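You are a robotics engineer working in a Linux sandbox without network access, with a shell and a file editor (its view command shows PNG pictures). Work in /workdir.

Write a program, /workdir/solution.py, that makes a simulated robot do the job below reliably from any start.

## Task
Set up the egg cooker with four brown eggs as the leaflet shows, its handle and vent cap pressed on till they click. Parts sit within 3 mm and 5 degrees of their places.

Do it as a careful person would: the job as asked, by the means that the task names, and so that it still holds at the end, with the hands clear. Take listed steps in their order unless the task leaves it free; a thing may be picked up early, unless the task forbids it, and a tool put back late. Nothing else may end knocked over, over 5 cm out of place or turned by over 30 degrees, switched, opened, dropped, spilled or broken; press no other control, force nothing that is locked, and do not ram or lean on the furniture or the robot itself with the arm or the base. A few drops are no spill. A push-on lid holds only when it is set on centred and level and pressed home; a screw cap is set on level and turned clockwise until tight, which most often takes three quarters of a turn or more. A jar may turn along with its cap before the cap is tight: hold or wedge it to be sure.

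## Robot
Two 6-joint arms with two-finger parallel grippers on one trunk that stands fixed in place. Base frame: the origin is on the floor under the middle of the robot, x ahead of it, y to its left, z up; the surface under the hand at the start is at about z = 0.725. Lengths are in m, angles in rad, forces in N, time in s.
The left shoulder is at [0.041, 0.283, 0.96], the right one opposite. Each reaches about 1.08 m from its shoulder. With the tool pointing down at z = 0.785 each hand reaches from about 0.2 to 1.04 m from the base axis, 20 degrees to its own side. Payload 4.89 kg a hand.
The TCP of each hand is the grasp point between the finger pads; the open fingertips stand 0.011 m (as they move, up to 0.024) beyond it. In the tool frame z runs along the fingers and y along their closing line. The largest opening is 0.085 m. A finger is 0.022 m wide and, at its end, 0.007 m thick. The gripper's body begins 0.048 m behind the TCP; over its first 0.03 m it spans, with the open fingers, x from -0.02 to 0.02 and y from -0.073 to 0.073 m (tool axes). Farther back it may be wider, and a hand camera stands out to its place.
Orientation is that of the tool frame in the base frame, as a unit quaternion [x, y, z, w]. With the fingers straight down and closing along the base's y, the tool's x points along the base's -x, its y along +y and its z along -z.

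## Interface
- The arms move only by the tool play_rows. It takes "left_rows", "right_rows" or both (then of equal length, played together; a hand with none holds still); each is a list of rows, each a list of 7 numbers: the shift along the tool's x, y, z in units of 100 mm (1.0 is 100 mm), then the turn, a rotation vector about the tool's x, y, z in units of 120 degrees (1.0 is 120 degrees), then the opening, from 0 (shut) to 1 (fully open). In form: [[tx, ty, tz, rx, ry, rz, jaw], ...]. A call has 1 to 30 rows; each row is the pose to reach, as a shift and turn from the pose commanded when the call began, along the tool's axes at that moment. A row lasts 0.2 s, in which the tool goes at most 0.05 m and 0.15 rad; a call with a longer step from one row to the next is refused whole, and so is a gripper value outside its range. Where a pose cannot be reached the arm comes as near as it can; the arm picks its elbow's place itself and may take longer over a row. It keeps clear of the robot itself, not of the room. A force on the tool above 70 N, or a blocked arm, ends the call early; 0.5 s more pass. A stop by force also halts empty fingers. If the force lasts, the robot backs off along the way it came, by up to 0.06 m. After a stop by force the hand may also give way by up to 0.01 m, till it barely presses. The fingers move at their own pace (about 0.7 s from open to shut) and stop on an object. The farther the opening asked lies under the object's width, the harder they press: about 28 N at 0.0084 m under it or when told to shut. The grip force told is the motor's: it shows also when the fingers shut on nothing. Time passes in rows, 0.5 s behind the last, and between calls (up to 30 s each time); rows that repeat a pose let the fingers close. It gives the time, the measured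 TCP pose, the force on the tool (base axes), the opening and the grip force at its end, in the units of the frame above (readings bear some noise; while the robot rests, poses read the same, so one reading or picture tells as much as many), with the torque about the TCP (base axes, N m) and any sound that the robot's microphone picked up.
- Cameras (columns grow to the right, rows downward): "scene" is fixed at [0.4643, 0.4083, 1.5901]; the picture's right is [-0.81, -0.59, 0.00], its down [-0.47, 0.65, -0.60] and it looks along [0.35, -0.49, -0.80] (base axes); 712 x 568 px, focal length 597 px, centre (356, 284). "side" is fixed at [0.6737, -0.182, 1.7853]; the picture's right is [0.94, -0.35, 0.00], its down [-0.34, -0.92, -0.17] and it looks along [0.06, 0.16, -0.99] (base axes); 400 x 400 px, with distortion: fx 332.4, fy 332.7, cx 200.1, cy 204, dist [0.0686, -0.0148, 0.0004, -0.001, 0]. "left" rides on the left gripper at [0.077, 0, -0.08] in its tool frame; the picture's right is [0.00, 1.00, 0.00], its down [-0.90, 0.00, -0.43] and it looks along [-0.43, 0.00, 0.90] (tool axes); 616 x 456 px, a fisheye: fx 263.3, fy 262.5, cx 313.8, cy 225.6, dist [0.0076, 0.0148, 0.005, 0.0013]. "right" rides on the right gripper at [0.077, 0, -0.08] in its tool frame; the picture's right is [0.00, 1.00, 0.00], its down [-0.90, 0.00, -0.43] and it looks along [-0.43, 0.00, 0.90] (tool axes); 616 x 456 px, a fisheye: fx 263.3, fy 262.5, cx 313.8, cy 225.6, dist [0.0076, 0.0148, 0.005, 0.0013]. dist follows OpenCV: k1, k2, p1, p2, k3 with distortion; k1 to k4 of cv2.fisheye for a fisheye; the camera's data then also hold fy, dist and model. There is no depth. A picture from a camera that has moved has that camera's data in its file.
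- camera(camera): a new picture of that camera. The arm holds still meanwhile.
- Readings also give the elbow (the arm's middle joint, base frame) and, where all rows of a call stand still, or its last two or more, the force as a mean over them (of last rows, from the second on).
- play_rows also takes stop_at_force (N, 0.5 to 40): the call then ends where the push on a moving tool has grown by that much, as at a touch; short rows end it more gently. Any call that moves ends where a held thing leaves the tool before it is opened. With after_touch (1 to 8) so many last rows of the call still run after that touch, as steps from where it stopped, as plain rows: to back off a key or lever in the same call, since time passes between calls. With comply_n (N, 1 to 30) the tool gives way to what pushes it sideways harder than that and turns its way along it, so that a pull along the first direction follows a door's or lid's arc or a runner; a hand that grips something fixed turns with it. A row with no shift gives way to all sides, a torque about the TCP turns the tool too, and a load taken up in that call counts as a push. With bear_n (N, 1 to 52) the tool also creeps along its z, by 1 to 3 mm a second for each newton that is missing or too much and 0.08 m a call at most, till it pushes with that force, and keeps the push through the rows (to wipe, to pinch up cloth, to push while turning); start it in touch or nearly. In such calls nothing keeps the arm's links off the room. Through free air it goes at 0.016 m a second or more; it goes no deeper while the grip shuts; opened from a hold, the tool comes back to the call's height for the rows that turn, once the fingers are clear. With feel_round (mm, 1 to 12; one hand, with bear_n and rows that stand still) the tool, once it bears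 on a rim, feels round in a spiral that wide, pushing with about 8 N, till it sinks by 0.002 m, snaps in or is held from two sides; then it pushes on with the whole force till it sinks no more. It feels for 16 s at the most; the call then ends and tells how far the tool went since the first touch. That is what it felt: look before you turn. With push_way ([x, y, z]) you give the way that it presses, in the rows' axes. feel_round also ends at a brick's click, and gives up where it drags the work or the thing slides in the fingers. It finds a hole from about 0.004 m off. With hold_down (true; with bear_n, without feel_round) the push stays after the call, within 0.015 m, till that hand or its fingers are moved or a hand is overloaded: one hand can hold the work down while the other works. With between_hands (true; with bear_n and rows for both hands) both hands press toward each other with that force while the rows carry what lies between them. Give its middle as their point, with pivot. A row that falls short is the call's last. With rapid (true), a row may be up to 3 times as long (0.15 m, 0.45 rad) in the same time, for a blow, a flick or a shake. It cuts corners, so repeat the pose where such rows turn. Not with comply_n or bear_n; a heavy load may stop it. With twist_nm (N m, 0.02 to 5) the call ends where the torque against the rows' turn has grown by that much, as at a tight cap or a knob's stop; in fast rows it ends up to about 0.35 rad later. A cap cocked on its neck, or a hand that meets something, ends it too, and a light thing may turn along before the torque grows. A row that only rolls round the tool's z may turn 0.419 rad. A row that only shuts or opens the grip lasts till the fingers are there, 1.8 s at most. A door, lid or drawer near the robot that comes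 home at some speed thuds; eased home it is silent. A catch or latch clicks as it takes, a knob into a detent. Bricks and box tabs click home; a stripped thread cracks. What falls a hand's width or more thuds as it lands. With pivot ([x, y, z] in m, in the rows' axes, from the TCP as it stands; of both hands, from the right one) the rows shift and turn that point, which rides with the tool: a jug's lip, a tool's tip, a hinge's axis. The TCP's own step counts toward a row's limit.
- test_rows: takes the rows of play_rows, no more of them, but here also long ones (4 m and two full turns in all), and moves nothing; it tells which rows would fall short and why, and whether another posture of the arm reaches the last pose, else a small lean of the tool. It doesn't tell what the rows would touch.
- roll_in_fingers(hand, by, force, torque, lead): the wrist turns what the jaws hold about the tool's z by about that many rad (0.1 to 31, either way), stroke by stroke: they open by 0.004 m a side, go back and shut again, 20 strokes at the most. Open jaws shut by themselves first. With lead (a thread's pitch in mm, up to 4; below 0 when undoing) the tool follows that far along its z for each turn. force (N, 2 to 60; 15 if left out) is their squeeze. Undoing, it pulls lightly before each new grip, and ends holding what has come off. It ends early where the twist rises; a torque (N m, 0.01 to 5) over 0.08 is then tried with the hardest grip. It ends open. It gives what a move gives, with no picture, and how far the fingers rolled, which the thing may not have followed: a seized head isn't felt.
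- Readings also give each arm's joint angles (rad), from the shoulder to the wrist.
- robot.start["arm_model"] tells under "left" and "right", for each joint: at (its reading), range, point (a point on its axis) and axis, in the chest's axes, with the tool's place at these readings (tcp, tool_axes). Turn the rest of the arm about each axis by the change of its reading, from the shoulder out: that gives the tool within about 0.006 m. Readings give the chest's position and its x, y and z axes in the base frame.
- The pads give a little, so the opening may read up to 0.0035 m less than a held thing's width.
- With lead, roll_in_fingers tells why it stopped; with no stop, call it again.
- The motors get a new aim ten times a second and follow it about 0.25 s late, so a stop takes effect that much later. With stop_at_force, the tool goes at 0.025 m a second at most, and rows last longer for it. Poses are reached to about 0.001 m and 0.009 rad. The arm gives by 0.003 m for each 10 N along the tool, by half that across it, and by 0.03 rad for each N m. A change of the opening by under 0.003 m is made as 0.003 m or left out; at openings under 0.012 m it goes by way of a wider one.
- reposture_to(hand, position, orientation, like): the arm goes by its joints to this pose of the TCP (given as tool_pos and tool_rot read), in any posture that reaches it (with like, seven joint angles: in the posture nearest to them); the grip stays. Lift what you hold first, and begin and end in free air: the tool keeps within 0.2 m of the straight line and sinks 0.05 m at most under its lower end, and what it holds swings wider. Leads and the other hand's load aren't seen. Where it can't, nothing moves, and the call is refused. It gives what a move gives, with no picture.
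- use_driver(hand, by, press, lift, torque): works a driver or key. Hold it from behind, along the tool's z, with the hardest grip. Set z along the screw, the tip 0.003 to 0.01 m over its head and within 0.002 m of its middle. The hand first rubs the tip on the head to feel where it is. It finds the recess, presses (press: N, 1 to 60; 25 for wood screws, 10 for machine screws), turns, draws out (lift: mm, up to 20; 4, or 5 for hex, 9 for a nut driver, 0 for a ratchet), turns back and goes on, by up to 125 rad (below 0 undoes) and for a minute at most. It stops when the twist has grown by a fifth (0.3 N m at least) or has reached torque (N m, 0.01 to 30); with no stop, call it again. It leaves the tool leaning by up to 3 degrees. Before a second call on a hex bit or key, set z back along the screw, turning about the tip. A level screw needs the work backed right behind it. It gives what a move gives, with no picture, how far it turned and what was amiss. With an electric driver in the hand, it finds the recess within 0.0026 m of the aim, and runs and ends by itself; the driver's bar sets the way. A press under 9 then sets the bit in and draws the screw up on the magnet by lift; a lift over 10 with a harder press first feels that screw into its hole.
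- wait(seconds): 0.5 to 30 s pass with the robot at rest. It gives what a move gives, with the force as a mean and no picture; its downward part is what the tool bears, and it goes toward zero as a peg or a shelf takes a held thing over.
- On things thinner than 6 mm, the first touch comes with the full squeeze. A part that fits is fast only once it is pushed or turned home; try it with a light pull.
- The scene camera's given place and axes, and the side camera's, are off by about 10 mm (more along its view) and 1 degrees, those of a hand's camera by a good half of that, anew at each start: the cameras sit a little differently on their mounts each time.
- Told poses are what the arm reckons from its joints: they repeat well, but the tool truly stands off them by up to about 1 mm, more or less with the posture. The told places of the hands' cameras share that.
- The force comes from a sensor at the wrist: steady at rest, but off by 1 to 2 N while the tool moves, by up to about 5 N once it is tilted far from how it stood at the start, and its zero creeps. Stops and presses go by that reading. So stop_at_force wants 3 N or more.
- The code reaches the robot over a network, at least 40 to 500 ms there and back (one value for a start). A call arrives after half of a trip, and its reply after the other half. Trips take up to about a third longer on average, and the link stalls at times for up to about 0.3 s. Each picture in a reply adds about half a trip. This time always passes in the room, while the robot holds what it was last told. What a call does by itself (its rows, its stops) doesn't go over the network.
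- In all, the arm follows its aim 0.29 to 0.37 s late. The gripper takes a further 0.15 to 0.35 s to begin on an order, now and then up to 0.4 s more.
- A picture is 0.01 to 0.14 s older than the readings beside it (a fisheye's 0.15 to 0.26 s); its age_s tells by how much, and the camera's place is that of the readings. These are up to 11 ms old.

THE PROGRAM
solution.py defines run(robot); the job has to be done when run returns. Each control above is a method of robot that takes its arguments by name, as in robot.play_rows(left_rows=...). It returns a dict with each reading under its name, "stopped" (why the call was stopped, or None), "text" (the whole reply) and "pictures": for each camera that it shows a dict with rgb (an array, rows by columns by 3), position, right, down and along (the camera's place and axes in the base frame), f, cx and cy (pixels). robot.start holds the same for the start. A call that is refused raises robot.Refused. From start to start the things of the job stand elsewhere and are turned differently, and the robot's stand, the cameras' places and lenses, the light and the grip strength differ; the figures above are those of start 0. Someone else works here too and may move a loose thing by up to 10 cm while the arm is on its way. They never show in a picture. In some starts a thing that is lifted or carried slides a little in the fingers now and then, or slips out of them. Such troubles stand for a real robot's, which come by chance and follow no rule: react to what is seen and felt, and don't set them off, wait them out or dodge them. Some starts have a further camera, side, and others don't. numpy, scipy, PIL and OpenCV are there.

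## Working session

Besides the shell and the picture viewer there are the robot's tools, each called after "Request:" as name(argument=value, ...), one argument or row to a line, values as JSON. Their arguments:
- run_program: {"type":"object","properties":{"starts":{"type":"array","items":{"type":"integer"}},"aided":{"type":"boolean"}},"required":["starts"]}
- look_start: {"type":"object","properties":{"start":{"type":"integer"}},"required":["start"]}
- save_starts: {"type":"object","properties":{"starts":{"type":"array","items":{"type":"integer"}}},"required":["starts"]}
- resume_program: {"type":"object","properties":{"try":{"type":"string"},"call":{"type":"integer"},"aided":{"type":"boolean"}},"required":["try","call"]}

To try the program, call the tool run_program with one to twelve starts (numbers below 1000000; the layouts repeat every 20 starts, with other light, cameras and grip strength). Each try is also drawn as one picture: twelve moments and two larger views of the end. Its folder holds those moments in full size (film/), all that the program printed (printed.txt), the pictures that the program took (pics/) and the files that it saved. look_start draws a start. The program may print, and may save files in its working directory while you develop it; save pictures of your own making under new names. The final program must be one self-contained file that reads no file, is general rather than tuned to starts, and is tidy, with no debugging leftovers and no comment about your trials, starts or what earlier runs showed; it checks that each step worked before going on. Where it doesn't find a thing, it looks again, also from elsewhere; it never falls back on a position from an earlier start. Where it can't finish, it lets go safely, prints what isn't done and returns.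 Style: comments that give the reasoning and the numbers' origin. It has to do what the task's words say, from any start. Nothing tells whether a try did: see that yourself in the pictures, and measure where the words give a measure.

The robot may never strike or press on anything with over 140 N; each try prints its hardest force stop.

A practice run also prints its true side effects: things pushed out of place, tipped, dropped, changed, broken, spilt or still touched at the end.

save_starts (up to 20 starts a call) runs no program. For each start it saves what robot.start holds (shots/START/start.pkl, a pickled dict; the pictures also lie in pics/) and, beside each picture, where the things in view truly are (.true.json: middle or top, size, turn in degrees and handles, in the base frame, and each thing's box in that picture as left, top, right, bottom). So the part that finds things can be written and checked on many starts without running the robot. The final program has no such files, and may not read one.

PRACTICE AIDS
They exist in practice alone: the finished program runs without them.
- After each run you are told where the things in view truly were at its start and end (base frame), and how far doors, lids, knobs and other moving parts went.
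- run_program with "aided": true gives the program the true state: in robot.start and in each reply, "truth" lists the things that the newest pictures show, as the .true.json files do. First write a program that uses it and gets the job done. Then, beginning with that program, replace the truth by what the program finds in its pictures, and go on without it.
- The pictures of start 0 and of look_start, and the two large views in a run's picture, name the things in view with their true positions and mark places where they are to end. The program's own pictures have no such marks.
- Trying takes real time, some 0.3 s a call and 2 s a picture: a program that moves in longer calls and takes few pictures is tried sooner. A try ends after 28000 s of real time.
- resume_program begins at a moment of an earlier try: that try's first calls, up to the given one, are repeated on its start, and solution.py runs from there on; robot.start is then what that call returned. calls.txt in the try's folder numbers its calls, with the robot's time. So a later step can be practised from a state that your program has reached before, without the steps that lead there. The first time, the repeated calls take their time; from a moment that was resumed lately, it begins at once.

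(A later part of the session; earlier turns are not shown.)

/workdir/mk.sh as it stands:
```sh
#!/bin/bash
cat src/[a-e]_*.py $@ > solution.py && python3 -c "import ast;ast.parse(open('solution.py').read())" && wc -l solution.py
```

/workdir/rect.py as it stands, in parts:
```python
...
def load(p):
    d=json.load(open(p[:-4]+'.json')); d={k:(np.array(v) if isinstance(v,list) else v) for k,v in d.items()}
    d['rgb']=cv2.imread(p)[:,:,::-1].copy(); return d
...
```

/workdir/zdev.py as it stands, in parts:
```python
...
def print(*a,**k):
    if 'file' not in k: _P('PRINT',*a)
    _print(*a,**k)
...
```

Request:
run_program(
  starts=[112,113,114,115,116,117,118,119,120,126,138,146],
  aided=true,
)

```text
start 112: the program ran to its end; ended at 558 s after 299 calls; force stops 0; side effects: none; picture: runs/030_start112/film.png
truly, at the start (base frame, m): egg cooker base middle [0.758, -0.076, 0.757], turned -87.0 degrees; egg rack middle [0.837, 0.187, 0.745], turned -88.0 degrees; brown egg middle [0.642, 0.227, 0.767], turned -88.0 degrees; brown egg middle [0.717, 0.23, 0.767], turned -88.0 degrees; brown egg middle [0.645, 0.152, 0.767], turned -88.0 degrees; brown egg middle [0.72, 0.155, 0.767], turned -88.0 degrees; dome lid middle [0.861, -0.303, 0.786], turned -91.0 degrees; rack handle middle [0.706, -0.241, 0.769], turned -91.0 degrees; steam vent cap middle [0.705, -0.351, 0.745], turned -91.0 degrees; grey prep board middle [0.801, -0.302, 0.735], turned -91.0 degrees; white prep board middle [0.761, 0.194, 0.741], turned -88.0 degrees; yellow beaker middle [0.885, -0.55, 0.769], turned -90.0 degrees
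truly, at the end (base frame, m): egg cooker base middle [0.758, -0.076, 0.757], turned -87.0 degrees; egg rack middle [0.759, -0.075, 0.787], turned -87.0 degrees; brown egg middle [0.725, -0.046, 0.809], turned -130.0 degrees; brown egg middle [0.792, -0.105, 0.809], turned -130.0 degrees; brown egg middle [0.729, -0.109, 0.809], turned -40.0 degrees; brown egg middle [0.788, -0.042, 0.809], turned -40.0 degrees; dome lid middle [0.759, -0.076, 0.834], turned -90.0 degrees; rack handle middle [0.759, -0.075, 0.823], turned -91.0 degrees; steam vent cap middle [0.759, -0.076, 0.891], turned -91.0 degrees; white prep board middle [0.761, 0.194, 0.741], turned -88.0 degrees; grey prep board middle [0.801, -0.302, 0.735], turned -91.0 degrees; yellow beaker middle [0.885, -0.55, 0.769], turned -90.0 degrees
The egg cooker is set up.

start 113: the program ran to its end; ended at 463 s after 270 calls; force stops 0; side effects: none; picture: runs/030_start113/film.png
truly, at the start (base frame, m): egg cooker base middle [0.759, -0.054, 0.757], turned -63.0 degrees; egg rack middle [0.845, 0.184, 0.745], turned -95.0 degrees; brown egg middle [0.657, 0.247, 0.767], turned -95.0 degrees; brown egg middle [0.732, 0.241, 0.767], turned -95.0 degrees; brown egg middle [0.651, 0.172, 0.767], turned -95.0 degrees; brown egg middle [0.726, 0.166, 0.767], turned -95.0 degrees; dome lid middle [0.88, -0.321, 0.786], turned -90.0 degrees; rack handle middle [0.725, -0.262, 0.769], turned -90.0 degrees; steam vent cap middle [0.725, -0.372, 0.745], turned -90.0 degrees; white prep board middle [0.771, 0.2, 0.741], turned -95.0 degrees
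truly, at the end (base frame, m): egg cooker base middle [0.759, -0.054, 0.757], turned -63.0 degrees; egg rack middle [0.76, -0.054, 0.787], turned -64.0 degrees; brown egg middle [0.774, -0.011, 0.809], turned -23.0 degrees; brown egg middle [0.802, -0.068, 0.809], turned -114.0 degrees; brown egg middle [0.745, -0.096, 0.809], turned -24.0 degrees; brown egg middle [0.717, -0.039, 0.809], turned -113.0 degrees; dome lid middle [0.759, -0.054, 0.834], turned -90.0 degrees; rack handle middle [0.76, -0.054, 0.823], turned -90.0 degrees; steam vent cap middle [0.759, -0.054, 0.891], turned -90.0 degrees; white prep board middle [0.771, 0.2, 0.741], turned -95.0 degrees; grey prep board middle [0.82, -0.321, 0.735], turned -90.0 degrees; yellow beaker middle [0.885, -0.55, 0.769], turned -90.0 degrees
The egg cooker is set up.

start 114: the program ran to its end; ended at 596 s after 297 calls; force stops 0; side effects: none; picture: runs/030_start114/film.png
truly, at the start (base frame, m): egg cooker base middle [0.853, -0.05, 0.757], turned -92.0 degrees; egg rack middle [0.878, 0.212, 0.745], turned -97.0 degrees; brown egg middle [0.693, 0.284, 0.767], turned -97.0 degrees; brown egg middle [0.768, 0.274, 0.767], turned -97.0 degrees; brown egg middle [0.683, 0.21, 0.767], turned -97.0 degrees; brown egg middle [0.758, 0.2, 0.767], turned -97.0 degrees; dome lid middle [0.88, -0.296, 0.786], turned -86.0 degrees; rack handle middle [0.721, -0.247, 0.769], turned -86.0 degrees; steam vent cap middle [0.729, -0.356, 0.745], turned -86.0 degrees; white prep board middle [0.805, 0.232, 0.741], turned -97.0 degrees
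truly, at the end (base frame, m): egg cooker base middle [0.818, 0.019, 0.757], turned -92.0 degrees; egg rack middle [0.818, 0.019, 0.787], turned -92.0 degrees; brown egg middle [0.85, 0.049, 0.809], turned -59.0 degrees; brown egg middle [0.848, -0.014, 0.809], turned -145.0 degrees; brown egg middle [0.785, -0.012, 0.809], turned -55.0 degrees; brown egg middle [0.787, 0.051, 0.809], turned -145.0 degrees; dome lid middle [0.817, 0.019, 0.834], turned -79.0 degrees; rack handle middle [0.818, 0.019, 0.823], turned -86.0 degrees; steam vent cap middle [0.817, 0.019, 0.891], turned -86.0 degrees; white prep board middle [0.805, 0.232, 0.741], turned -97.0 degrees; grey prep board middle [0.82, -0.3, 0.735], turned -86.0 degrees; yellow beaker middle [0.885, -0.55, 0.769], turned -90.0 degrees
The egg cooker is set up.

start 115: the program ran to its end; ended at 659 s after 341 calls; force stops 0; side effects: none; picture: runs/030_start115/film.png
truly, at the start (base frame, m): egg cooker base middle [0.809, -0.021, 0.757], turned -88.0 degrees; egg rack middle [0.815, 0.22, 0.745], turned -92.0 degrees; brown egg middle [0.625, 0.275, 0.767], turned -92.0 degrees; brown egg middle [0.7, 0.272, 0.767], turned -92.0 degrees; brown egg middle [0.622, 0.2, 0.767], turned -92.0 degrees; brown egg middle [0.697, 0.197, 0.767], turned -92.0 degrees; dome lid middle [0.881, -0.328, 0.786], turned -87.0 degrees; rack handle middle [0.723, -0.277, 0.769], turned -87.0 degrees; steam vent cap middle [0.729, -0.387, 0.745], turned -87.0 degrees; white prep board middle [0.741, 0.233, 0.741], turned -92.0 degrees; grey prep board middle [0.821, -0.332, 0.735], turned -87.0 degrees
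truly, at the end (base frame, m): egg cooker base middle [0.794, -0.021, 0.757], turned -87.0 degrees; egg rack middle [0.795, -0.021, 0.787], turned -88.0 degrees; brown egg middle [0.825, 0.011, 0.809], turned -45.0 degrees; brown egg middle [0.828, -0.052, 0.809], turned -141.0 degrees; brown egg middle [0.765, -0.054, 0.809], turned -45.0 degrees; brown egg middle [0.762, 0.009, 0.809], turned -142.0 degrees; dome lid middle [0.795, -0.021, 0.834], turned -85.0 degrees; rack handle middle [0.795, -0.021, 0.823], turned -88.0 degrees; steam vent cap middle [0.795, -0.021, 0.891], turned -75.0 degrees; white prep board middle [0.741, 0.233, 0.741], turned -92.0 degrees; grey prep board middle [0.821, -0.332, 0.735], turned -87.0 degrees; yellow beaker middle [0.885, -0.55, 0.769], turned -90.0 degrees
egg 3 into its cup: the egg doesn't stand upright in its cup
lid onto the base: the lid slipped out of the fingers
The egg cooker is set up.

start 116: the program ran to its end; ended at 434 s after 271 calls; force stops 0; side effects: none; picture: runs/030_start116/film.png
truly, at the start (base frame, m): egg cooker base middle [0.799, -0.017, 0.757], turned -93.0 degrees; egg rack middle [0.85, 0.206, 0.745], turned -99.0 degrees; brown egg middle [0.667, 0.283, 0.767], turned -99.0 degrees; brown egg middle [0.742, 0.271, 0.767], turned -99.0 degrees; brown egg middle [0.656, 0.208, 0.767], turned -99.0 degrees; brown egg middle [0.73, 0.197, 0.767], turned -99.0 degrees; dome lid middle [0.868, -0.279, 0.786], turned -82.0 degrees; rack handle middle [0.706, -0.24, 0.769], turned -82.0 degrees; steam vent cap middle [0.721, -0.349, 0.745], turned -82.0 degrees; white prep board middle [0.778, 0.227, 0.741], turned -99.0 degrees
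truly, at the end (base frame, m): egg cooker base middle [0.799, -0.017, 0.757], turned -93.0 degrees; egg rack middle [0.799, -0.017, 0.787], turned -93.0 degrees; brown egg middle [0.833, 0.013, 0.809], turned -57.0 degrees; brown egg middle [0.829, -0.05, 0.809], turned -147.0 degrees; brown egg middle [0.766, -0.046, 0.809], turned -57.0 degrees; brown egg middle [0.77, 0.016, 0.809], turned -147.0 degrees; dome lid middle [0.8, -0.017, 0.834], turned -82.0 degrees; rack handle middle [0.799, -0.017, 0.823], turned -80.0 degrees; steam vent cap middle [0.8, -0.017, 0.891], turned -82.0 degrees; white prep board middle [0.778, 0.227, 0.741], turned -99.0 degrees; grey prep board middle [0.808, -0.287, 0.735], turned -82.0 degrees; yellow beaker middle [0.885, -0.55, 0.769], turned -90.0 degrees
The egg cooker is set up.

start 117: the program ran to its end; ended at 419 s after 273 calls; force stops 0; side effects: none; picture: runs/030_start117/film.png
truly, at the start (base frame, m): egg cooker base middle [0.864, -0.015, 0.757], turned -80.0 degrees; egg rack middle [0.895, 0.236, 0.745], turned -91.0 degrees; brown egg middle [0.703, 0.287, 0.767], turned -91.0 degrees; brown egg middle [0.778, 0.286, 0.767], turned -91.0 degrees; brown egg middle [0.702, 0.212, 0.767], turned -91.0 degrees; brown egg middle [0.777, 0.211, 0.767], turned -91.0 degrees; dome lid middle [0.811, -0.304, 0.786], turned -89.0 degrees; rack handle middle [0.655, -0.246, 0.769], turned -89.0 degrees; steam vent cap middle [0.657, -0.356, 0.745], turned -89.0 degrees; white prep board middle [0.82, 0.248, 0.741], turned -91.0 degrees; grey prep board middle [0.751, -0.305, 0.735], turned -89.0 degrees
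truly, at the end (base frame, m): egg cooker base middle [0.797, -0.017, 0.757], turned -81.0 degrees; egg rack middle [0.798, -0.017, 0.787], turned -81.0 degrees; brown egg middle [0.824, 0.02, 0.809], turned -36.0 degrees; brown egg middle [0.834, -0.043, 0.809], turned -126.0 degrees; brown egg middle [0.772, -0.053, 0.809], turned -36.0 degrees; brown egg middle [0.762, 0.01, 0.809], turned -127.0 degrees; dome lid middle [0.797, -0.017, 0.834], turned -89.0 degrees; rack handle middle [0.798, -0.017, 0.823], turned -89.0 degrees; steam vent cap middle [0.797, -0.017, 0.891], turned -89.0 degrees; grey prep board middle [0.751, -0.305, 0.735], turned -89.0 degrees; white prep board middle [0.82, 0.247, 0.741], turned -91.0 degrees; yellow beaker middle [0.885, -0.55, 0.769], turned -90.0 degrees
The egg cooker is set up.

start 118: the program ran to its end; ended at 500 s after 280 calls; force stops 0; side effects: none; picture: runs/030_start118/film.png
truly, at the start (base frame, m): egg cooker base middle [0.839, -0.091, 0.757], turned -82.0 degrees; egg rack middle [0.854, 0.205, 0.745], turned -80.0 degrees; brown egg middle [0.656, 0.22, 0.767], turned -80.0 degrees; brown egg middle [0.73, 0.233, 0.767], turned -80.0 degrees; brown egg middle [0.669, 0.146, 0.767], turned -80.0 degrees; brown egg middle [0.743, 0.159, 0.767], turned -80.0 degrees; dome lid middle [0.826, -0.35, 0.786], turned -82.0 degrees; rack handle middle [0.664, -0.312, 0.769], turned -82.0 degrees; steam vent cap middle [0.679, -0.421, 0.745], turned -82.0 degrees; white prep board middle [0.778, 0.203, 0.741], turned -80.0 degrees; grey prep board middle [0.766, -0.358, 0.735], turned -82.0 degrees
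truly, at the end (base frame, m): egg cooker base middle [0.747, -0.091, 0.757], turned -82.0 degrees; egg rack middle [0.748, -0.091, 0.787], turned -82.0 degrees; brown egg middle [0.775, -0.055, 0.809], turned -26.0 degrees; brown egg middle [0.783, -0.118, 0.809], turned -117.0 degrees; brown egg middle [0.721, -0.126, 0.809], turned -28.0 degrees; brown egg middle [0.712, -0.064, 0.809], turned -117.0 degrees; dome lid middle [0.748, -0.091, 0.834], turned -82.0 degrees; rack handle middle [0.748, -0.091, 0.823], turned -82.0 degrees; steam vent cap middle [0.748, -0.091, 0.891], turned -82.0 degrees; grey prep board middle [0.766, -0.358, 0.735], turned -82.0 degrees; white prep board middle [0.778, 0.203, 0.741], turned -80.0 degrees; yellow beaker middle [0.885, -0.55, 0.769], turned -90.0 degrees
The egg cooker is set up.

start 119: the program ran to its end; ended at 555 s after 280 calls; force stops 0; side effects: none; picture: runs/030_start119/film.png
truly, at the start (base frame, m): egg cooker base middle [0.819, -0.056, 0.757], turned -77.0 degrees; egg rack middle [0.864, 0.231, 0.745], turned -84.0 degrees; brown egg middle [0.668, 0.259, 0.767], turned -84.0 degrees; brown egg middle [0.743, 0.267, 0.767], turned -84.0 degrees; brown egg middle [0.676, 0.185, 0.767], turned -84.0 degrees; brown egg middle [0.75, 0.192, 0.767], turned -84.0 degrees; dome lid middle [0.83, -0.314, 0.786], turned -87.0 degrees; rack handle middle [0.672, -0.262, 0.769], turned -87.0 degrees; steam vent cap middle [0.678, -0.372, 0.745], turned -87.0 degrees; white prep board middle [0.789, 0.234, 0.741], turned -84.0 degrees; grey prep board middle [0.77, -0.317, 0.735], turned -87.0 degrees
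truly, at the end (base frame, m): egg cooker base middle [0.772, -0.062, 0.757], turned -82.0 degrees; egg rack middle [0.774, -0.061, 0.787], turned -82.0 degrees; brown egg middle [0.8, -0.026, 0.809], turned -31.0 degrees; brown egg middle [0.809, -0.088, 0.809], turned -121.0 degrees; brown egg middle [0.738, -0.034, 0.809], turned -121.0 degrees; brown egg middle [0.747, -0.097, 0.809], turned -30.0 degrees; dome lid middle [0.773, -0.062, 0.834], turned -87.0 degrees; rack handle middle [0.774, -0.061, 0.823], turned -86.0 degrees; steam vent cap middle [0.773, -0.062, 0.891], turned -87.0 degrees; grey prep board middle [0.77, -0.317, 0.735], turned -87.0 degrees; white prep board middle [0.789, 0.234, 0.741], turned -84.0 degrees; yellow beaker middle [0.885, -0.55, 0.769], turned -90.0 degrees
The egg cooker is set up.

start 120: the program ran to its end; ended at 440 s after 278 calls; force stops 0; side effects: none; picture: runs/030_start120/film.png
truly, at the start (base frame, m): egg cooker base middle [0.789, -0.053, 0.757], turned -69.0 degrees; egg rack middle [0.861, 0.201, 0.745], turned -86.0 degrees; brown egg middle [0.666, 0.234, 0.767], turned -86.0 degrees; brown egg middle [0.741, 0.24, 0.767], turned -86.0 degrees; brown egg middle [0.671, 0.16, 0.767], turned -86.0 degrees; brown egg middle [0.746, 0.165, 0.767], turned -86.0 degrees; dome lid middle [0.874, -0.331, 0.786], turned -98.0 degrees; rack handle middle [0.728, -0.251, 0.769], turned -98.0 degrees; steam vent cap middle [0.714, -0.36, 0.745], turned -98.0 degrees; white prep board middle [0.786, 0.205, 0.741], turned -86.0 degrees; grey prep board middle [0.815, -0.323, 0.735], turned -98.0 degrees
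truly, at the end (base frame, m): egg cooker base middle [0.775, -0.052, 0.757], turned -68.0 degrees; egg rack middle [0.775, -0.052, 0.787], turned -68.0 degrees; brown egg middle [0.758, -0.093, 0.809], turned -19.0 degrees; brown egg middle [0.816, -0.069, 0.809], turned -110.0 degrees; brown egg middle [0.792, -0.011, 0.809], turned -19.0 degrees; brown egg middle [0.734, -0.034, 0.809], turned -109.0 degrees; dome lid middle [0.775, -0.052, 0.834], turned -97.0 degrees; rack handle middle [0.775, -0.052, 0.823], turned -97.0 degrees; steam vent cap middle [0.775, -0.052, 0.891], turned -97.0 degrees; white prep board middle [0.786, 0.205, 0.741], turned -86.0 degrees; grey prep board middle [0.815, -0.323, 0.735], turned -98.0 degrees; yellow beaker middle [0.885, -0.55, 0.769], turned -90.0 degrees
The egg cooker is set up.

start 126: the program ran to its end; ended at 413 s after 272 calls; force stops 0; side effects: none; picture: runs/030_start126/film.png
truly, at the start (base frame, m): egg cooker base middle [0.784, -0.067, 0.757], turned -84.0 degrees; egg rack middle [0.874, 0.178, 0.745], turned -104.0 degrees; brown egg middle [0.699, 0.272, 0.767], turned -104.0 degrees; brown egg middle [0.772, 0.253, 0.767], turned -104.0 degrees; brown egg middle [0.68, 0.2, 0.767], turned -104.0 degrees; brown egg middle [0.753, 0.181, 0.767], turned -104.0 degrees; dome lid middle [0.82, -0.33, 0.786], turned -75.0 degrees; rack handle middle [0.655, -0.311, 0.769], turned -75.0 degrees; steam vent cap middle [0.683, -0.418, 0.745], turned -75.0 degrees; grey prep board middle [0.762, -0.345, 0.735], turned -75.0 degrees; yellow beaker middle [0.885, -0.55, 0.769], turned -90.0 degrees
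truly, at the end (base frame, m): egg cooker base middle [0.763, -0.066, 0.757], turned -84.0 degrees; egg rack middle [0.763, -0.065, 0.787], turned -84.0 degrees; brown egg middle [0.791, -0.031, 0.809], turned -53.0 degrees; brown egg middle [0.798, -0.093, 0.809], turned -143.0 degrees; brown egg middle [0.736, -0.1, 0.809], turned -54.0 degrees; brown egg middle [0.729, -0.037, 0.809], turned -140.0 degrees; dome lid middle [0.762, -0.066, 0.834], turned -75.0 degrees; rack handle middle [0.763, -0.065, 0.823], turned -75.0 degrees; steam vent cap middle [0.762, -0.066, 0.891], turned -76.0 degrees; grey prep board middle [0.762, -0.345, 0.735], turned -75.0 degrees; white prep board middle [0.803, 0.206, 0.741], turned -104.0 degrees; yellow beaker middle [0.885, -0.55, 0.769], turned -90.0 degrees
The egg cooker is set up.

start 138: the program ran to its end; ended at 464 s after 288 calls; force stops 0; side effects: none; picture: runs/030_start138/film.png
truly, at the start (base frame, m): egg cooker base middle [0.839, -0.091, 0.757], turned -82.0 degrees; egg rack middle [0.854, 0.205, 0.745], turned -80.0 degrees; brown egg middle [0.656, 0.22, 0.767], turned -80.0 degrees; brown egg middle [0.73, 0.232, 0.767], turned -80.0 degrees; brown egg middle [0.669, 0.146, 0.767], turned -80.0 degrees; brown egg middle [0.743, 0.158, 0.767], turned -80.0 degrees; dome lid middle [0.826, -0.35, 0.786], turned -82.0 degrees; rack handle middle [0.664, -0.312, 0.769], turned -82.0 degrees; steam vent cap middle [0.679, -0.421, 0.745], turned -82.0 degrees; grey prep board middle [0.766, -0.358, 0.735], turned -82.0 degrees; white prep board middle [0.779, 0.202, 0.741], turned -80.0 degrees
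truly, at the end (base frame, m): egg cooker base middle [0.746, -0.091, 0.757], turned -81.0 degrees; egg rack middle [0.747, -0.091, 0.787], turned -81.0 degrees; brown egg middle [0.721, -0.127, 0.809], turned -28.0 degrees; brown egg middle [0.783, -0.117, 0.809], turned -115.0 degrees; brown egg middle [0.773, -0.055, 0.809], turned -27.0 degrees; brown egg middle [0.711, -0.065, 0.809], turned -117.0 degrees; dome lid middle [0.746, -0.091, 0.834], turned -81.0 degrees; rack handle middle [0.747, -0.091, 0.823], turned -81.0 degrees; steam vent cap middle [0.746, -0.091, 0.891], turned -81.0 degrees; grey prep board middle [0.766, -0.358, 0.735], turned -82.0 degrees; white prep board middle [0.779, 0.202, 0.741], turned -80.0 degrees; yellow beaker middle [0.885, -0.55, 0.769], turned -90.0 degrees
The egg cooker is set up.

start 146: the program ran to its end; ended at 502 s after 302 calls; force stops 0; side effects: none; picture: runs/030_start146/film.png
truly, at the start (base frame, m): egg cooker base middle [0.784, -0.067, 0.757], turned -84.0 degrees; egg rack middle [0.874, 0.178, 0.745], turned -105.0 degrees; brown egg middle [0.699, 0.272, 0.767], turned -105.0 degrees; brown egg middle [0.772, 0.253, 0.767], turned -105.0 degrees; brown egg middle [0.68, 0.199, 0.767], turned -105.0 degrees; brown egg middle [0.753, 0.181, 0.767], turned -105.0 degrees; dome lid middle [0.82, -0.33, 0.786], turned -75.0 degrees; rack handle middle [0.655, -0.311, 0.769], turned -75.0 degrees; steam vent cap middle [0.683, -0.418, 0.745], turned -75.0 degrees; grey prep board middle [0.762, -0.345, 0.735], turned -75.0 degrees; white prep board middle [0.804, 0.206, 0.741], turned -105.0 degrees; yellow beaker middle [0.885, -0.55, 0.769], turned -90.0 degrees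; green beaker middle [0.98, -0.505, 0.769], turned -90.0 degrees; yellow beaker lid middle [0.875, -0.655, 0.735], turned -90.0 degrees
truly, at the end (base frame, m): egg cooker base middle [0.766, -0.065, 0.757], turned -82.0 degrees; egg rack middle [0.768, -0.065, 0.787], turned -82.0 degrees; brown egg middle [0.803, -0.092, 0.809], turned -143.0 degrees; brown egg middle [0.795, -0.029, 0.809], turned -53.0 degrees; brown egg middle [0.732, -0.037, 0.809], turned -142.0 degrees; brown egg middle [0.74, -0.1, 0.809], turned -53.0 degrees; dome lid middle [0.766, -0.065, 0.834], turned -75.0 degrees; rack handle middle [0.768, -0.065, 0.823], turned -75.0 degrees; steam vent cap middle [0.766, -0.065, 0.891], turned 99.0 degrees; grey prep board middle [0.762, -0.345, 0.735], turned -75.0 degrees; white prep board middle [0.804, 0.206, 0.741], turned -105.0 degrees; yellow beaker middle [0.885, -0.55, 0.769], turned -90.0 degrees
vent cap onto the lid: the cap is no longer where it was seen
The cap has fallen over.
The egg cooker is set up.
```

```bash
cd /workdir && python3 - <<'E'
import re,glob,numpy as np,pickle
np.set_printoptions(precision=1,suppress=True)
E={}
for f in sorted(glob.glob('runs/030*/trace.txt')):
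    n={}
    for l in open(f):
        m=re.search(r'HOLD (\w+) .*err\[(.*?)\] ttilt (\S+)',l)
        if m:
            e=np.array(m[2].split(),float); E.setdefault(m[1],[]).append(e); n[m[1]]=n.get(m[1],0)+1
            if np.abs(e).max()>2.2: print('   ',re.sub(' +',' ',l.strip())[:120])
    L=pickle.load(open(f.replace('trace.txt','log.pkl'),'rb'))
    print(f[5:17],n,'end tilts',[t['tilt'] for t in L[-1]['truth'] if t['name'] in('brown egg','rack handle','dome lid','steam vent cap','egg rack')])
for k,v in E.items(): v=np.array(v); print(k,len(v),np.sqrt((v**2).mean(0)),np.abs(v).max(0))
E
sed -n '/STEP put_egg (2, 0)/,/STEP put_egg (3, 0)/p' runs/030_start115/trace.txt | grep -E 'STEP|GRIPPED|HOLD|EGG|STOP|PRINT|fit egg' | sed -E 's/ +/ /g; s/\{.*\}//' | cut -c1-140 | head -50; echo; sed -n '/STEP put_cap (0/,/FALLEN .*sup/p' runs/030_start146/trace.txt | grep -vE 'scan' | sed -E 's/ +/ /g; s/\{.*\}//' | cut -c1-140 | head -30
```

```text
030_start112 {'rack': 3, 'handle': 3, 'egg': 12, 'lid': 3, 'cap': 3} end tilts [0, 0, 0, 0, 0, 0, 0, 0]
030_start113 {'rack': 3, 'handle': 3, 'egg': 12, 'lid': 3, 'cap': 3} end tilts [0, 1, 0, 1, 0, 0, 0, 0]
030_start114 {'rack': 3, 'handle': 3, 'egg': 12, 'lid': 3, 'cap': 3} end tilts [0, 0, 0, 0, 0, 0, 0, 0]
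030_start115 {'rack': 3, 'handle': 3, 'egg': 15, 'lid': 3, 'cap': 3} end tilts [0, 1, 1, 1, 0, 0, 0, 0]
030_start116 {'rack': 3, 'handle': 3, 'egg': 12, 'lid': 3, 'cap': 3} end tilts [0, 0, 0, 0, 0, 0, 0, 0]
030_start117 {'rack': 3, 'handle': 3, 'egg': 12, 'lid': 3, 'cap': 3} end tilts [0, 0, 0, 0, 0, 0, 0, 0]
030_start118 {'rack': 3, 'handle': 3, 'egg': 12, 'lid': 3, 'cap': 3} end tilts [0, 0, 0, 0, 1, 0, 0, 0]
030_start119 {'rack': 3, 'handle': 3, 'egg': 12, 'lid': 3, 'cap': 6} end tilts [0, 1, 0, 0, 1, 0, 0, 0]
030_start120 {'rack': 3, 'handle': 3, 'egg': 12, 'lid': 3, 'cap': 3} end tilts [0, 0, 0, 1, 0, 0, 0, 0]
030_start126 {'rack': 3, 'handle': 3, 'egg': 12, 'lid': 3, 'cap': 3} end tilts [0, 1, 0, 0, 0, 0, 0, 0]
030_start138 {'rack': 3, 'handle': 3, 'egg': 12, 'lid': 3, 'cap': 3} end tilts [0, 0, 1, 0, 1, 0, 0, 0]
030_start146 {'rack': 3, 'handle': 3, 'egg': 12, 'lid': 3, 'cap': 3} end tilts [0, 1, 0, 0, 0, 0, 0, 0]
rack 36 [0.5 0.5 0.3] [1.1 1.3 0.8]
handle 36 [0.7 0.5 1. ] [1.4 1.1 2. ]
egg 147 [0.6 0.5 0.6] [1.5 1.2 1.3]
lid 36 [0.5 0.4 0.4] [1.  1.1 1.1]
cap 39 [0.8 0.4 0.4] [1.7 1.  1. ]
 278.2 STEP put_egg (2, 0) call 149
 293.4 fit egg [53] sup 0.78 seen 1.00 [620.7 199.7 739.0] lean[0.0 -0.0] yaw 0.0 | err[-1.3 -0.3 0.6] ttilt 0 tyaw -2
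 293.4 fit egg [52, 53] sup 0.94 seen 1.00 [618.9 198.7 738.7] lean[3.3 1.7] yaw -0.0 | err[-1.5 -0.5 0.2] ttilt 0 tyaw -2
 293.4 fit egg [52, 53] sup 0.81 seen 1.00 [620.8 199.7 738.7] lean[0.0 0.0] yaw 0.0 | err[-1.2 -0.3 0.3] ttilt 0 tyaw -2
 293.4 fit egg [52, 53] sup 0.80 seen 1.00 [620.8 199.7 738.8] lean[0.0 0.0] yaw 0.0 | err[-1.2 -0.3 0.4] ttilt 0 tyaw -2
 323.3 fit egg [55] sup 0.94 seen 1.00 [619.0 198.7 738.6] lean[3.6 1.3] yaw 0.1 | err[-1.2 -0.7 0.2] ttilt 0 tyaw -2
 326.7 fit egg [56] sup 0.90 seen 1.00 [619.2 199.1 738.7] lean[3.6 1.3] yaw 0.1 | err[-1.1 -0.2 0.2] ttilt 0 tyaw -2
 329.6 GRIPPED egg lean 0
 337.8 fit egg [57] sup 0.99 seen 0.73 [765.5 -51.3 862.8] lean[-0.4 -0.5] yaw 47.5 | err[-0.7 0.4 -0.6] ttilt 4 tyaw 45
 337.8 fit egg [57] sup 0.99 seen 0.73 [765.5 -51.3 862.8] lean[-0.4 -0.5] yaw 47.5 | err[-0.7 0.4 -0.6] ttilt 4 tyaw 45
 337.8 fit egg [57] sup 0.88 seen 0.73 [764.8 -52.4 863.8] lean[0.0 0.2] yaw 47.5 | err[-1.2 -0.3 0.4] ttilt 4 tyaw 45
 337.8 HOLD egg [-0.0 -0.1 44.3] tilt 179.8 to 92.9 | err[-1.2 -0.3 0.4] ttilt 4 tyaw 45
 342.4 fit egg [58] sup 1.00 seen 0.73 [766.6 -53.0 794.1] lean[-0.7 -0.9] yaw 47.5 | err[-0.7 -0.4 -0.3] ttilt 4 tyaw 45
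 342.4 fit egg [58] sup 1.00 seen 0.73 [766.6 -53.0 794.1] lean[-0.7 -0.9] yaw 47.5 | err[-0.7 -0.4 -0.3] ttilt 4 tyaw 45
 342.4 fit egg [58] sup 0.90 seen 0.73 [765.9 -54.1 794.8] lean[-0.0 0.2] yaw 47.5 | err[-1.1 -1.0 0.4] ttilt 4 tyaw 45
 342.4 HOLD egg [-0.0 -0.1 44.3] tilt 179.8 to 92.9 | err[-1.1 -1.0 0.4] ttilt 4 tyaw 45
 346.9 play l 9 [765.0 -53.9 824.6] e [-0.1 0.2 4.9] F [0.7 0.5 1.1] gap 41.6  STOP 
 346.9 fit egg [59] sup 0.91 seen 0.74 [766.0 -52.6 779.7] lean[-1.3 -1.5] yaw 47.5 | err[-0.7 -0.3 -0.7] ttilt 4 tyaw 45
 346.9 fit egg [59] sup 0.91 seen 0.74 [766.0 -52.6 779.7] lean[-1.3 -1.5] yaw 47.5 | err[-0.7 -0.3 -0.7] ttilt 4 tyaw 45
 346.9 fit egg [59] sup 0.73 seen 0.73 [765.0 -54.0 780.3] lean[0.0 0.2] yaw 47.5 | err[-1.0 -0.9 -0.1] ttilt 4 tyaw 45
 346.9 fit egg [59] sup 0.75 seen 0.73 [765.0 -53.9 779.9] lean[0.0 0.2] yaw 47.5 | err[-0.9 -0.8 -0.5] ttilt 4 tyaw 45
 346.9 fit egg [59] sup 0.87 seen 0.72 [765.6 -53.2 779.2] lean[0.0 0.2] yaw 47.5 | err[-0.4 -0.1 -1.2] ttilt 4 tyaw 45
 346.9 fit egg [59] sup 0.74 seen 0.73 [765.0 -53.9 779.9] lean[0.0 0.2] yaw 47.5 | err[-0.9 -0.8 -0.5] ttilt 4 tyaw 45
 346.9 HOLD egg [-0.2 -0.1 44.7] tilt 179.8 to 92.9 | err[-0.9 -0.8 -0.5] ttilt 4 tyaw 45
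 362.4 fit egg [60, 61, 62] sup 0.85 seen 0.83 [765.4 -52.4 780.4] lean[-0.4 -3.4] yaw -0.0 | err[-0.8 -0.1 -0.0] ttilt 4 tyaw 45
 362.4 EGG 2 tilt 3.5 | err[-0.8 -0.1 -0.0] ttilt 4 tyaw 45
 362.4 PRINT egg 3 into its cup: the egg doesn't stand upright in its cup
 362.4 STEP put_egg (2, 1) call 182
 377.9 fit egg [64, 65, 66] sup 0.85 seen 0.82 [765.7 -52.6 780.7] lean[-0.9 -3.1] yaw -0.0 | err[-0.7 -0.2 0.3] ttilt 4 tyaw 45
 377.9 EGG 2 tilt 3.2 | err[-0.7 -0.2 0.3] ttilt 4 tyaw 45
 383.9 fit egg [67] sup 0.95 seen 0.88 [765.2 -52.5 780.8] lean[-0.9 -3.1] yaw -0.0 | err[-1.3 -0.0 0.4] ttilt 4 tyaw 45
 387.3 fit egg [68] sup 0.99 seen 0.80 [765.2 -52.5 781.0] lean[-0.9 -3.1] yaw -0.0 | err[-1.2 -0.0 0.5] ttilt 4 tyaw 45
 389.6 GRIPPED egg lean 0
 394.4 fit egg [69] sup 0.97 seen 0.74 [766.1 -53.4 811.4] lean[0.7 1.2] yaw -0.0 | err[-0.6 0.2 0.0] ttilt 1 tyaw 45
 394.4 fit egg [69] sup 0.97 seen 0.74 [766.1 -53.4 811.4] lean[0.7 1.2] yaw -0.0 | err[-0.6 0.2 0.0] ttilt 1 tyaw 45
 394.4 fit egg [69] sup 0.89 seen 0.74 [765.9 -53.5 812.6] lean[-0.0 0.1] yaw -0.0 | err[-1.1 -0.4 1.2] ttilt 1 tyaw 45
 394.4 HOLD egg [-0.0 0.1 43.8] tilt 179.9 to -115.9 | err[-1.1 -0.4 1.2] ttilt 1 tyaw 45
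 396.9 fit egg [70] sup 0.99 seen 0.73 [765.5 -53.3 793.5] lean[0.6 0.9] yaw -0.0 | err[-0.2 0.2 0.1] ttilt 1 tyaw 45
 396.9 fit egg [70] sup 0.99 seen 0.73 [765.5 -53.3 793.5] lean[0.6 0.9] yaw -0.0 | err[-0.2 0.2 0.1] ttilt 1 tyaw 45
 396.9 fit egg [70] sup 0.85 seen 0.74 [765.4 -53.4 794.5] lean[-0.0 0.1] yaw -0.0 | err[-0.6 -0.3 1.1] ttilt 1 tyaw 45
 396.9 HOLD egg [-0.0 0.1 43.8] tilt 179.9 to -115.9 | err[-0.6 -0.3 1.1] ttilt 1 tyaw 45
 401.5 play l 9 [764.7 -53.4 824.6] e [-0.2 -0.2 5.3] F [0.9 -0.1 0.3] gap 41.6  STOP 
 401.5 fit egg [71] sup 1.00 seen 0.74 [765.6 -52.6 780.0] lean[-0.9 -0.6] yaw -0.0 | err[-0.8 0.1 -0.4] ttilt 1 tyaw 45
 401.5 fit egg [71] sup 1.00 seen 0.74 [765.6 -52.6 780.0] lean[-0.9 -0.6] yaw -0.0 | err[-0.8 0.1 -0.4] ttilt 1 tyaw 45
 401.5 fit egg [71] sup 0.83 seen 0.74 [764.8 -53.5 780.8] lean[-0.0 0.1] yaw 0.0 | err[-1.2 -0.4 0.4] ttilt 1 tyaw 45
 401.5 HOLD egg [-0.0 0.1 43.8] tilt 179.9 to -115.9 | err[-1.2 -0.4 0.4] ttilt 1 tyaw 45
 416.7 fit egg [72, 73, 74] sup 0.90 seen 0.83 [764.8 -53.5 780.4] lean[0.3 0.1] yaw -0.0 | err[-1.0 -0.5 0.0] ttilt 1 tyaw 45
 416.7 EGG 2 tilt 0.3 | err[-1.0 -0.5 0.0] ttilt 1 tyaw 45
 416.7 STEP put_egg (3, 0) call 215

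 383.4 STEP put_cap (0,) call 244
 385.4 play r 6 [799.3 -220.6 954.5] e [-0.7 -0.6 -0.5] F [-1.0 1.0 -0.8] gap 85.1 
 385.4 look #83 call 246 right [799.3 -220.6 954.5] yaw 0
 389.1 play r 7 [681.2 -417.4 923.0] e [-1.0 0.8 0.4] F [-0.5 0.7 -0.1] gap 70.0 
 394.3 play r 12 [681.7 -417.9 816.3] e [-0.5 0.3 -0.2] F [-0.9 0.8 0.5] gap 70.0  
 394.3 look #84 call 249 right [681.7 -417.9 816.3] yaw -46
 396.6 play r 7 [681.8 -418.0 816.6] e [-0.4 0.2 0.1] F [-0.7 1.0 0.0] gap 70.0  
 396.6 look #85 call 251 right [681.8 -418.0 816.6] yaw 0
 396.6 fit cap [85] sup 0.88 seen 0.82 [682.8 -417.3 733.7] lean[-0.0 0.0] yaw -0.0 | err[-0.2 0.7 0.7] ttilt 0 tyaw 15
 396.6 dots 85 12 [682.4 -417.2 733.7] lean[-0.0 0.0] yaw -0.0 | err[-0.6 0.8 0.7] ttilt 0 tyaw 15
 396.6 fit cap [84, 85] sup 0.85 seen 0.82 [682.9 -417.3 733.6] lean[-0.4 0.2] yaw -0.0 | err[-0.2 0.7 0.6] ttilt 0 tyaw 15
 396.6 dots 85 12 [683.1 -417.2 733.2] lean[-1.0 -0.0] yaw 0.1 | err[-0.1 0.8 0.2] ttilt 0 tyaw 15
 396.6 fit cap [84, 85] sup 0.86 seen 0.82 [682.7 -417.3 733.6] lean[-0.0 0.0] yaw -0.0 | err[-0.3 0.7 0.6] ttilt 0 tyaw 15
 396.6 dots 85 12 [682.3 -417.2 733.7] lean[-0.0 0.0] yaw 0.0 | err[-0.7 0.8 0.7] ttilt 0 tyaw 15
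 396.6 fit cap [84, 85] sup 0.85 seen 0.83 [682.7 -417.3 733.7] lean[-0.0 0.0] yaw 0.0 | err[-0.3 0.7 0.7] ttilt 0 tyaw 15
 396.6 CLOSE_IN cap yaw 0 lean 0 clear 46
 398.9 play r 3 [681.5 -417.1 803.4] e [-0.8 0.1 0.2] F [-0.2 0.9 0.7] gap 50.1  
 398.9 look #86 call 254 right [681.5 -417.1 803.4] yaw 0
 398.9 fit cap [86] sup 0.10 seen 0.83 [682.4 -417.3 733.7] lean[-0.0 0.0] yaw 0.0 | err[-56.6 -7.3 -3.3] ttilt 90 tyaw 4
 398.9 PRINT vent cap onto the lid: the cap is no longer where it was seen
 400.4 play r 1 [681.5 -417.1 803.5] e [-0.6 0.1 0.2] F [-0.4 1.1 0.7] gap 59.9 
 402.9 play r 9 [681.9 -416.9 922.9] e [0.0 0.3 0.3] F [-0.9 1.2 -0.6] gap 59.9 
 402.9 STEP put_cap (1,) call 256
 405.9 play r 11 [766.7 -64.7 953.3] e [0.5 -0.1 -0.3] F [-1.0 0.2 -1.1] gap 85.1 
 405.9 look #87 call 258 right [766.7 -64.7 953.3] yaw 0
 405.9 fit base [87] sup 0.67 seen 1.00 [766.3 -64.7 725.0] lean[-0.0 0.0] yaw 0.0 | err[0.3 0.3 0.0] ttilt 0 tyaw 8
 405.9 fit cap [87] sup 0.26 seen 0.82 [781.0 -57.6 884.5] lean[0.0 0.0] yaw 0.0 | err[42.0 352.4 147.5] ttilt 90 tyaw 4
 409.1 play r 11 [682.0 -417.8 924.7] e [-0.3 -0.6 -0.3] F [-0.3 0.6 -1.1] gap 85.1 
 409.1 look #88 call 260 right [682.0 -417.8 924.7] yaw 0
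 413.2 play r 7 [736.8 -411.1 923.0] e [-0.3 0.1 0.4] F [-1.5 0.9 -0.2] gap 70.0 
```

```bash
cd /workdir && cat zdrop.py; for r in runs/02[3-6]*; do echo "$r $(grep -E 'DROP|has fallen' $r/trace.txt | sed -E 's/ +/ /g' | cut -c1-50 | head -3 | tr '\n' ';')"; done
```

```text
# ======== experiment: let a part fall on purpose, to try the ways back
_sd=Job.set_down; _done=set()
def _sd2(j,h,target,refresh):
    n=h.load.part.name
    g=np.random.default_rng(int(abs(j.left.robot.start['left_tool_pos'][0]*1e4+j.left.robot.start['right_tool_pos'][1]*1e5))+len(n)+7*ord(n[0]))
    if n in _DROP and n not in _done and (n!='egg' or len(j.filled)>=int(g.integers(0,4))):
        _done.add(n); p=h.aim.p; way=(j.base.p-p)*[1,1,0]; L=np.linalg.norm(way)
        if n in ('rack','lid'):
            q=p+way*g.uniform(0.15,0.6) if n=='lid' else p+way*g.uniform(0.35,0.95); h.move(q,step=0.03)
        else:
            q=p+unit(way)*g.uniform(0.25,1)*(L-0.13)+[g.uniform(-0.01,0.03),0,0]
            if n=='egg': q[2]-=0.03
            h.move(q,pointing_down(g.uniform(-1.5,1.5),g.uniform(-0.5,0.5)),step=0.03)
        _P('DROP',n,_f(q*1e3,0))
        h.let_go(h.load.part.opening); h.move(R=pointing_down())
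        raise Setback('dropped on purpose')
    return _sd(j,h,target,refresh)
Job.set_down=_sd2
_DROP=('cap',)
runs/023_start10  132.3 DROP handle [700 -194 918]; 275.2 PRINT The handle has fallen over.; 383.5 PRINT The handle has fallen over.;
runs/023_start11  155.5 DROP handle [741 -188 918]; 177.7 PRINT The handle has fallen over.; 273.2 PRINT The handle has fallen over.;
runs/023_start5  129.3 DROP handle [712 -166 918]; 186.0 PRINT The handle has fallen over.; 342.1 PRINT The handle has fallen over.;
runs/023_start6  119.4 DROP handle [724 -210 919]; 472.1 DROP cap [714 -343 932]; 495.2 PRINT The cap has fallen over.;
runs/023_start7  145.3 DROP handle [747 -168 919]; 284.1 PRINT The handle has fallen over.; 337.9 PRINT The handle has fallen over.;
runs/023_start9  118.9 DROP handle [728 -236 919]; 159.7 PRINT The handle has fallen over.; 213.3 PRINT The handle has fallen over.;
runs/024_start10  130.7 DROP handle [700 -195 919]; 549.1 DROP cap [721 -243 932]; 576.4 PRINT The cap has fallen over.;
runs/024_start11  166.5 DROP handle [742 -188 919]; 188.7 PRINT The handle has fallen over.; 397.3 PRINT The handle has fallen over.;
runs/024_start7  147.3 DROP handle [747 -168 919]; 167.4 PRINT The handle has fallen over.; 347.2 PRINT The handle has fallen over.;
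runs/024_start9  119.4 DROP handle [728 -236 918]; 141.5 PRINT The handle has fallen over.; 538.3 DROP cap [727 -292 932];
runs/025_start11  558.6 DROP cap [709 -238 932]; 588.5 PRINT The cap has fallen over.; 654.2 PRINT The cap has fallen over.;
runs/025_start12  522.0 DROP cap [712 -291 932]; 552.1 PRINT The cap has fallen over.; 647.5 PRINT The cap has fallen over.;
runs/025_start13  439.9 DROP cap [740 -184 932]; 463.4 PRINT The cap has fallen over.; 539.1 PRINT The cap has fallen over.;
runs/025_start14  448.0 DROP cap [757 -306 933]; 470.9 PRINT The cap has fallen over.; 523.6 PRINT The cap has fallen over.;
runs/025_start15  454.9 DROP cap [781 -187 932]; 481.5 PRINT The cap has fallen over.; 546.4 PRINT The cap has fallen over.;
runs/025_start16  463.3 DROP cap [756 -209 932]; 489.1 PRINT The cap has fallen over.; 569.1 PRINT The cap has fallen over.;
runs/025_start17  426.5 DROP cap [729 -175 932]; 447.6 PRINT The cap has fallen over.; 517.7 PRINT The cap has fallen over.;
runs/025_start7  519.1 DROP cap [738 -242 932]; 545.0 PRINT The cap has fallen over.;
runs/026_start11  585.0 DROP cap [709 -238 932]; 618.8 PRINT The cap has fallen over.;
runs/026_start16  451.9 DROP cap [756 -209 932]; 475.3 PRINT The cap has fallen over.;
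runs/026_start18  420.1 DROP cap [737 -226 932]; 441.5 PRINT The cap has fallen over.; 522.6 PRINT The cap has fallen over.;
runs/026_start19  463.6 DROP cap [724 -314 932]; 488.4 PRINT The cap has fallen over.;
runs/026_start22  537.6 PRINT The cap has fallen over.; 600.3 DROP cap [757 -227 961]; 626.7 PRINT The cap has fallen over.;
runs/026_start23  553.7 DROP cap [741 -257 933]; 580.5 PRINT The cap has fallen over.;
```

```bash
cd /workdir && sed -i "s/^_DROP=.*/_DROP=('handle','egg')/" zdrop.py && ./mk.sh zdev.py zdrop.py
```

```text
1685 solution.py
```

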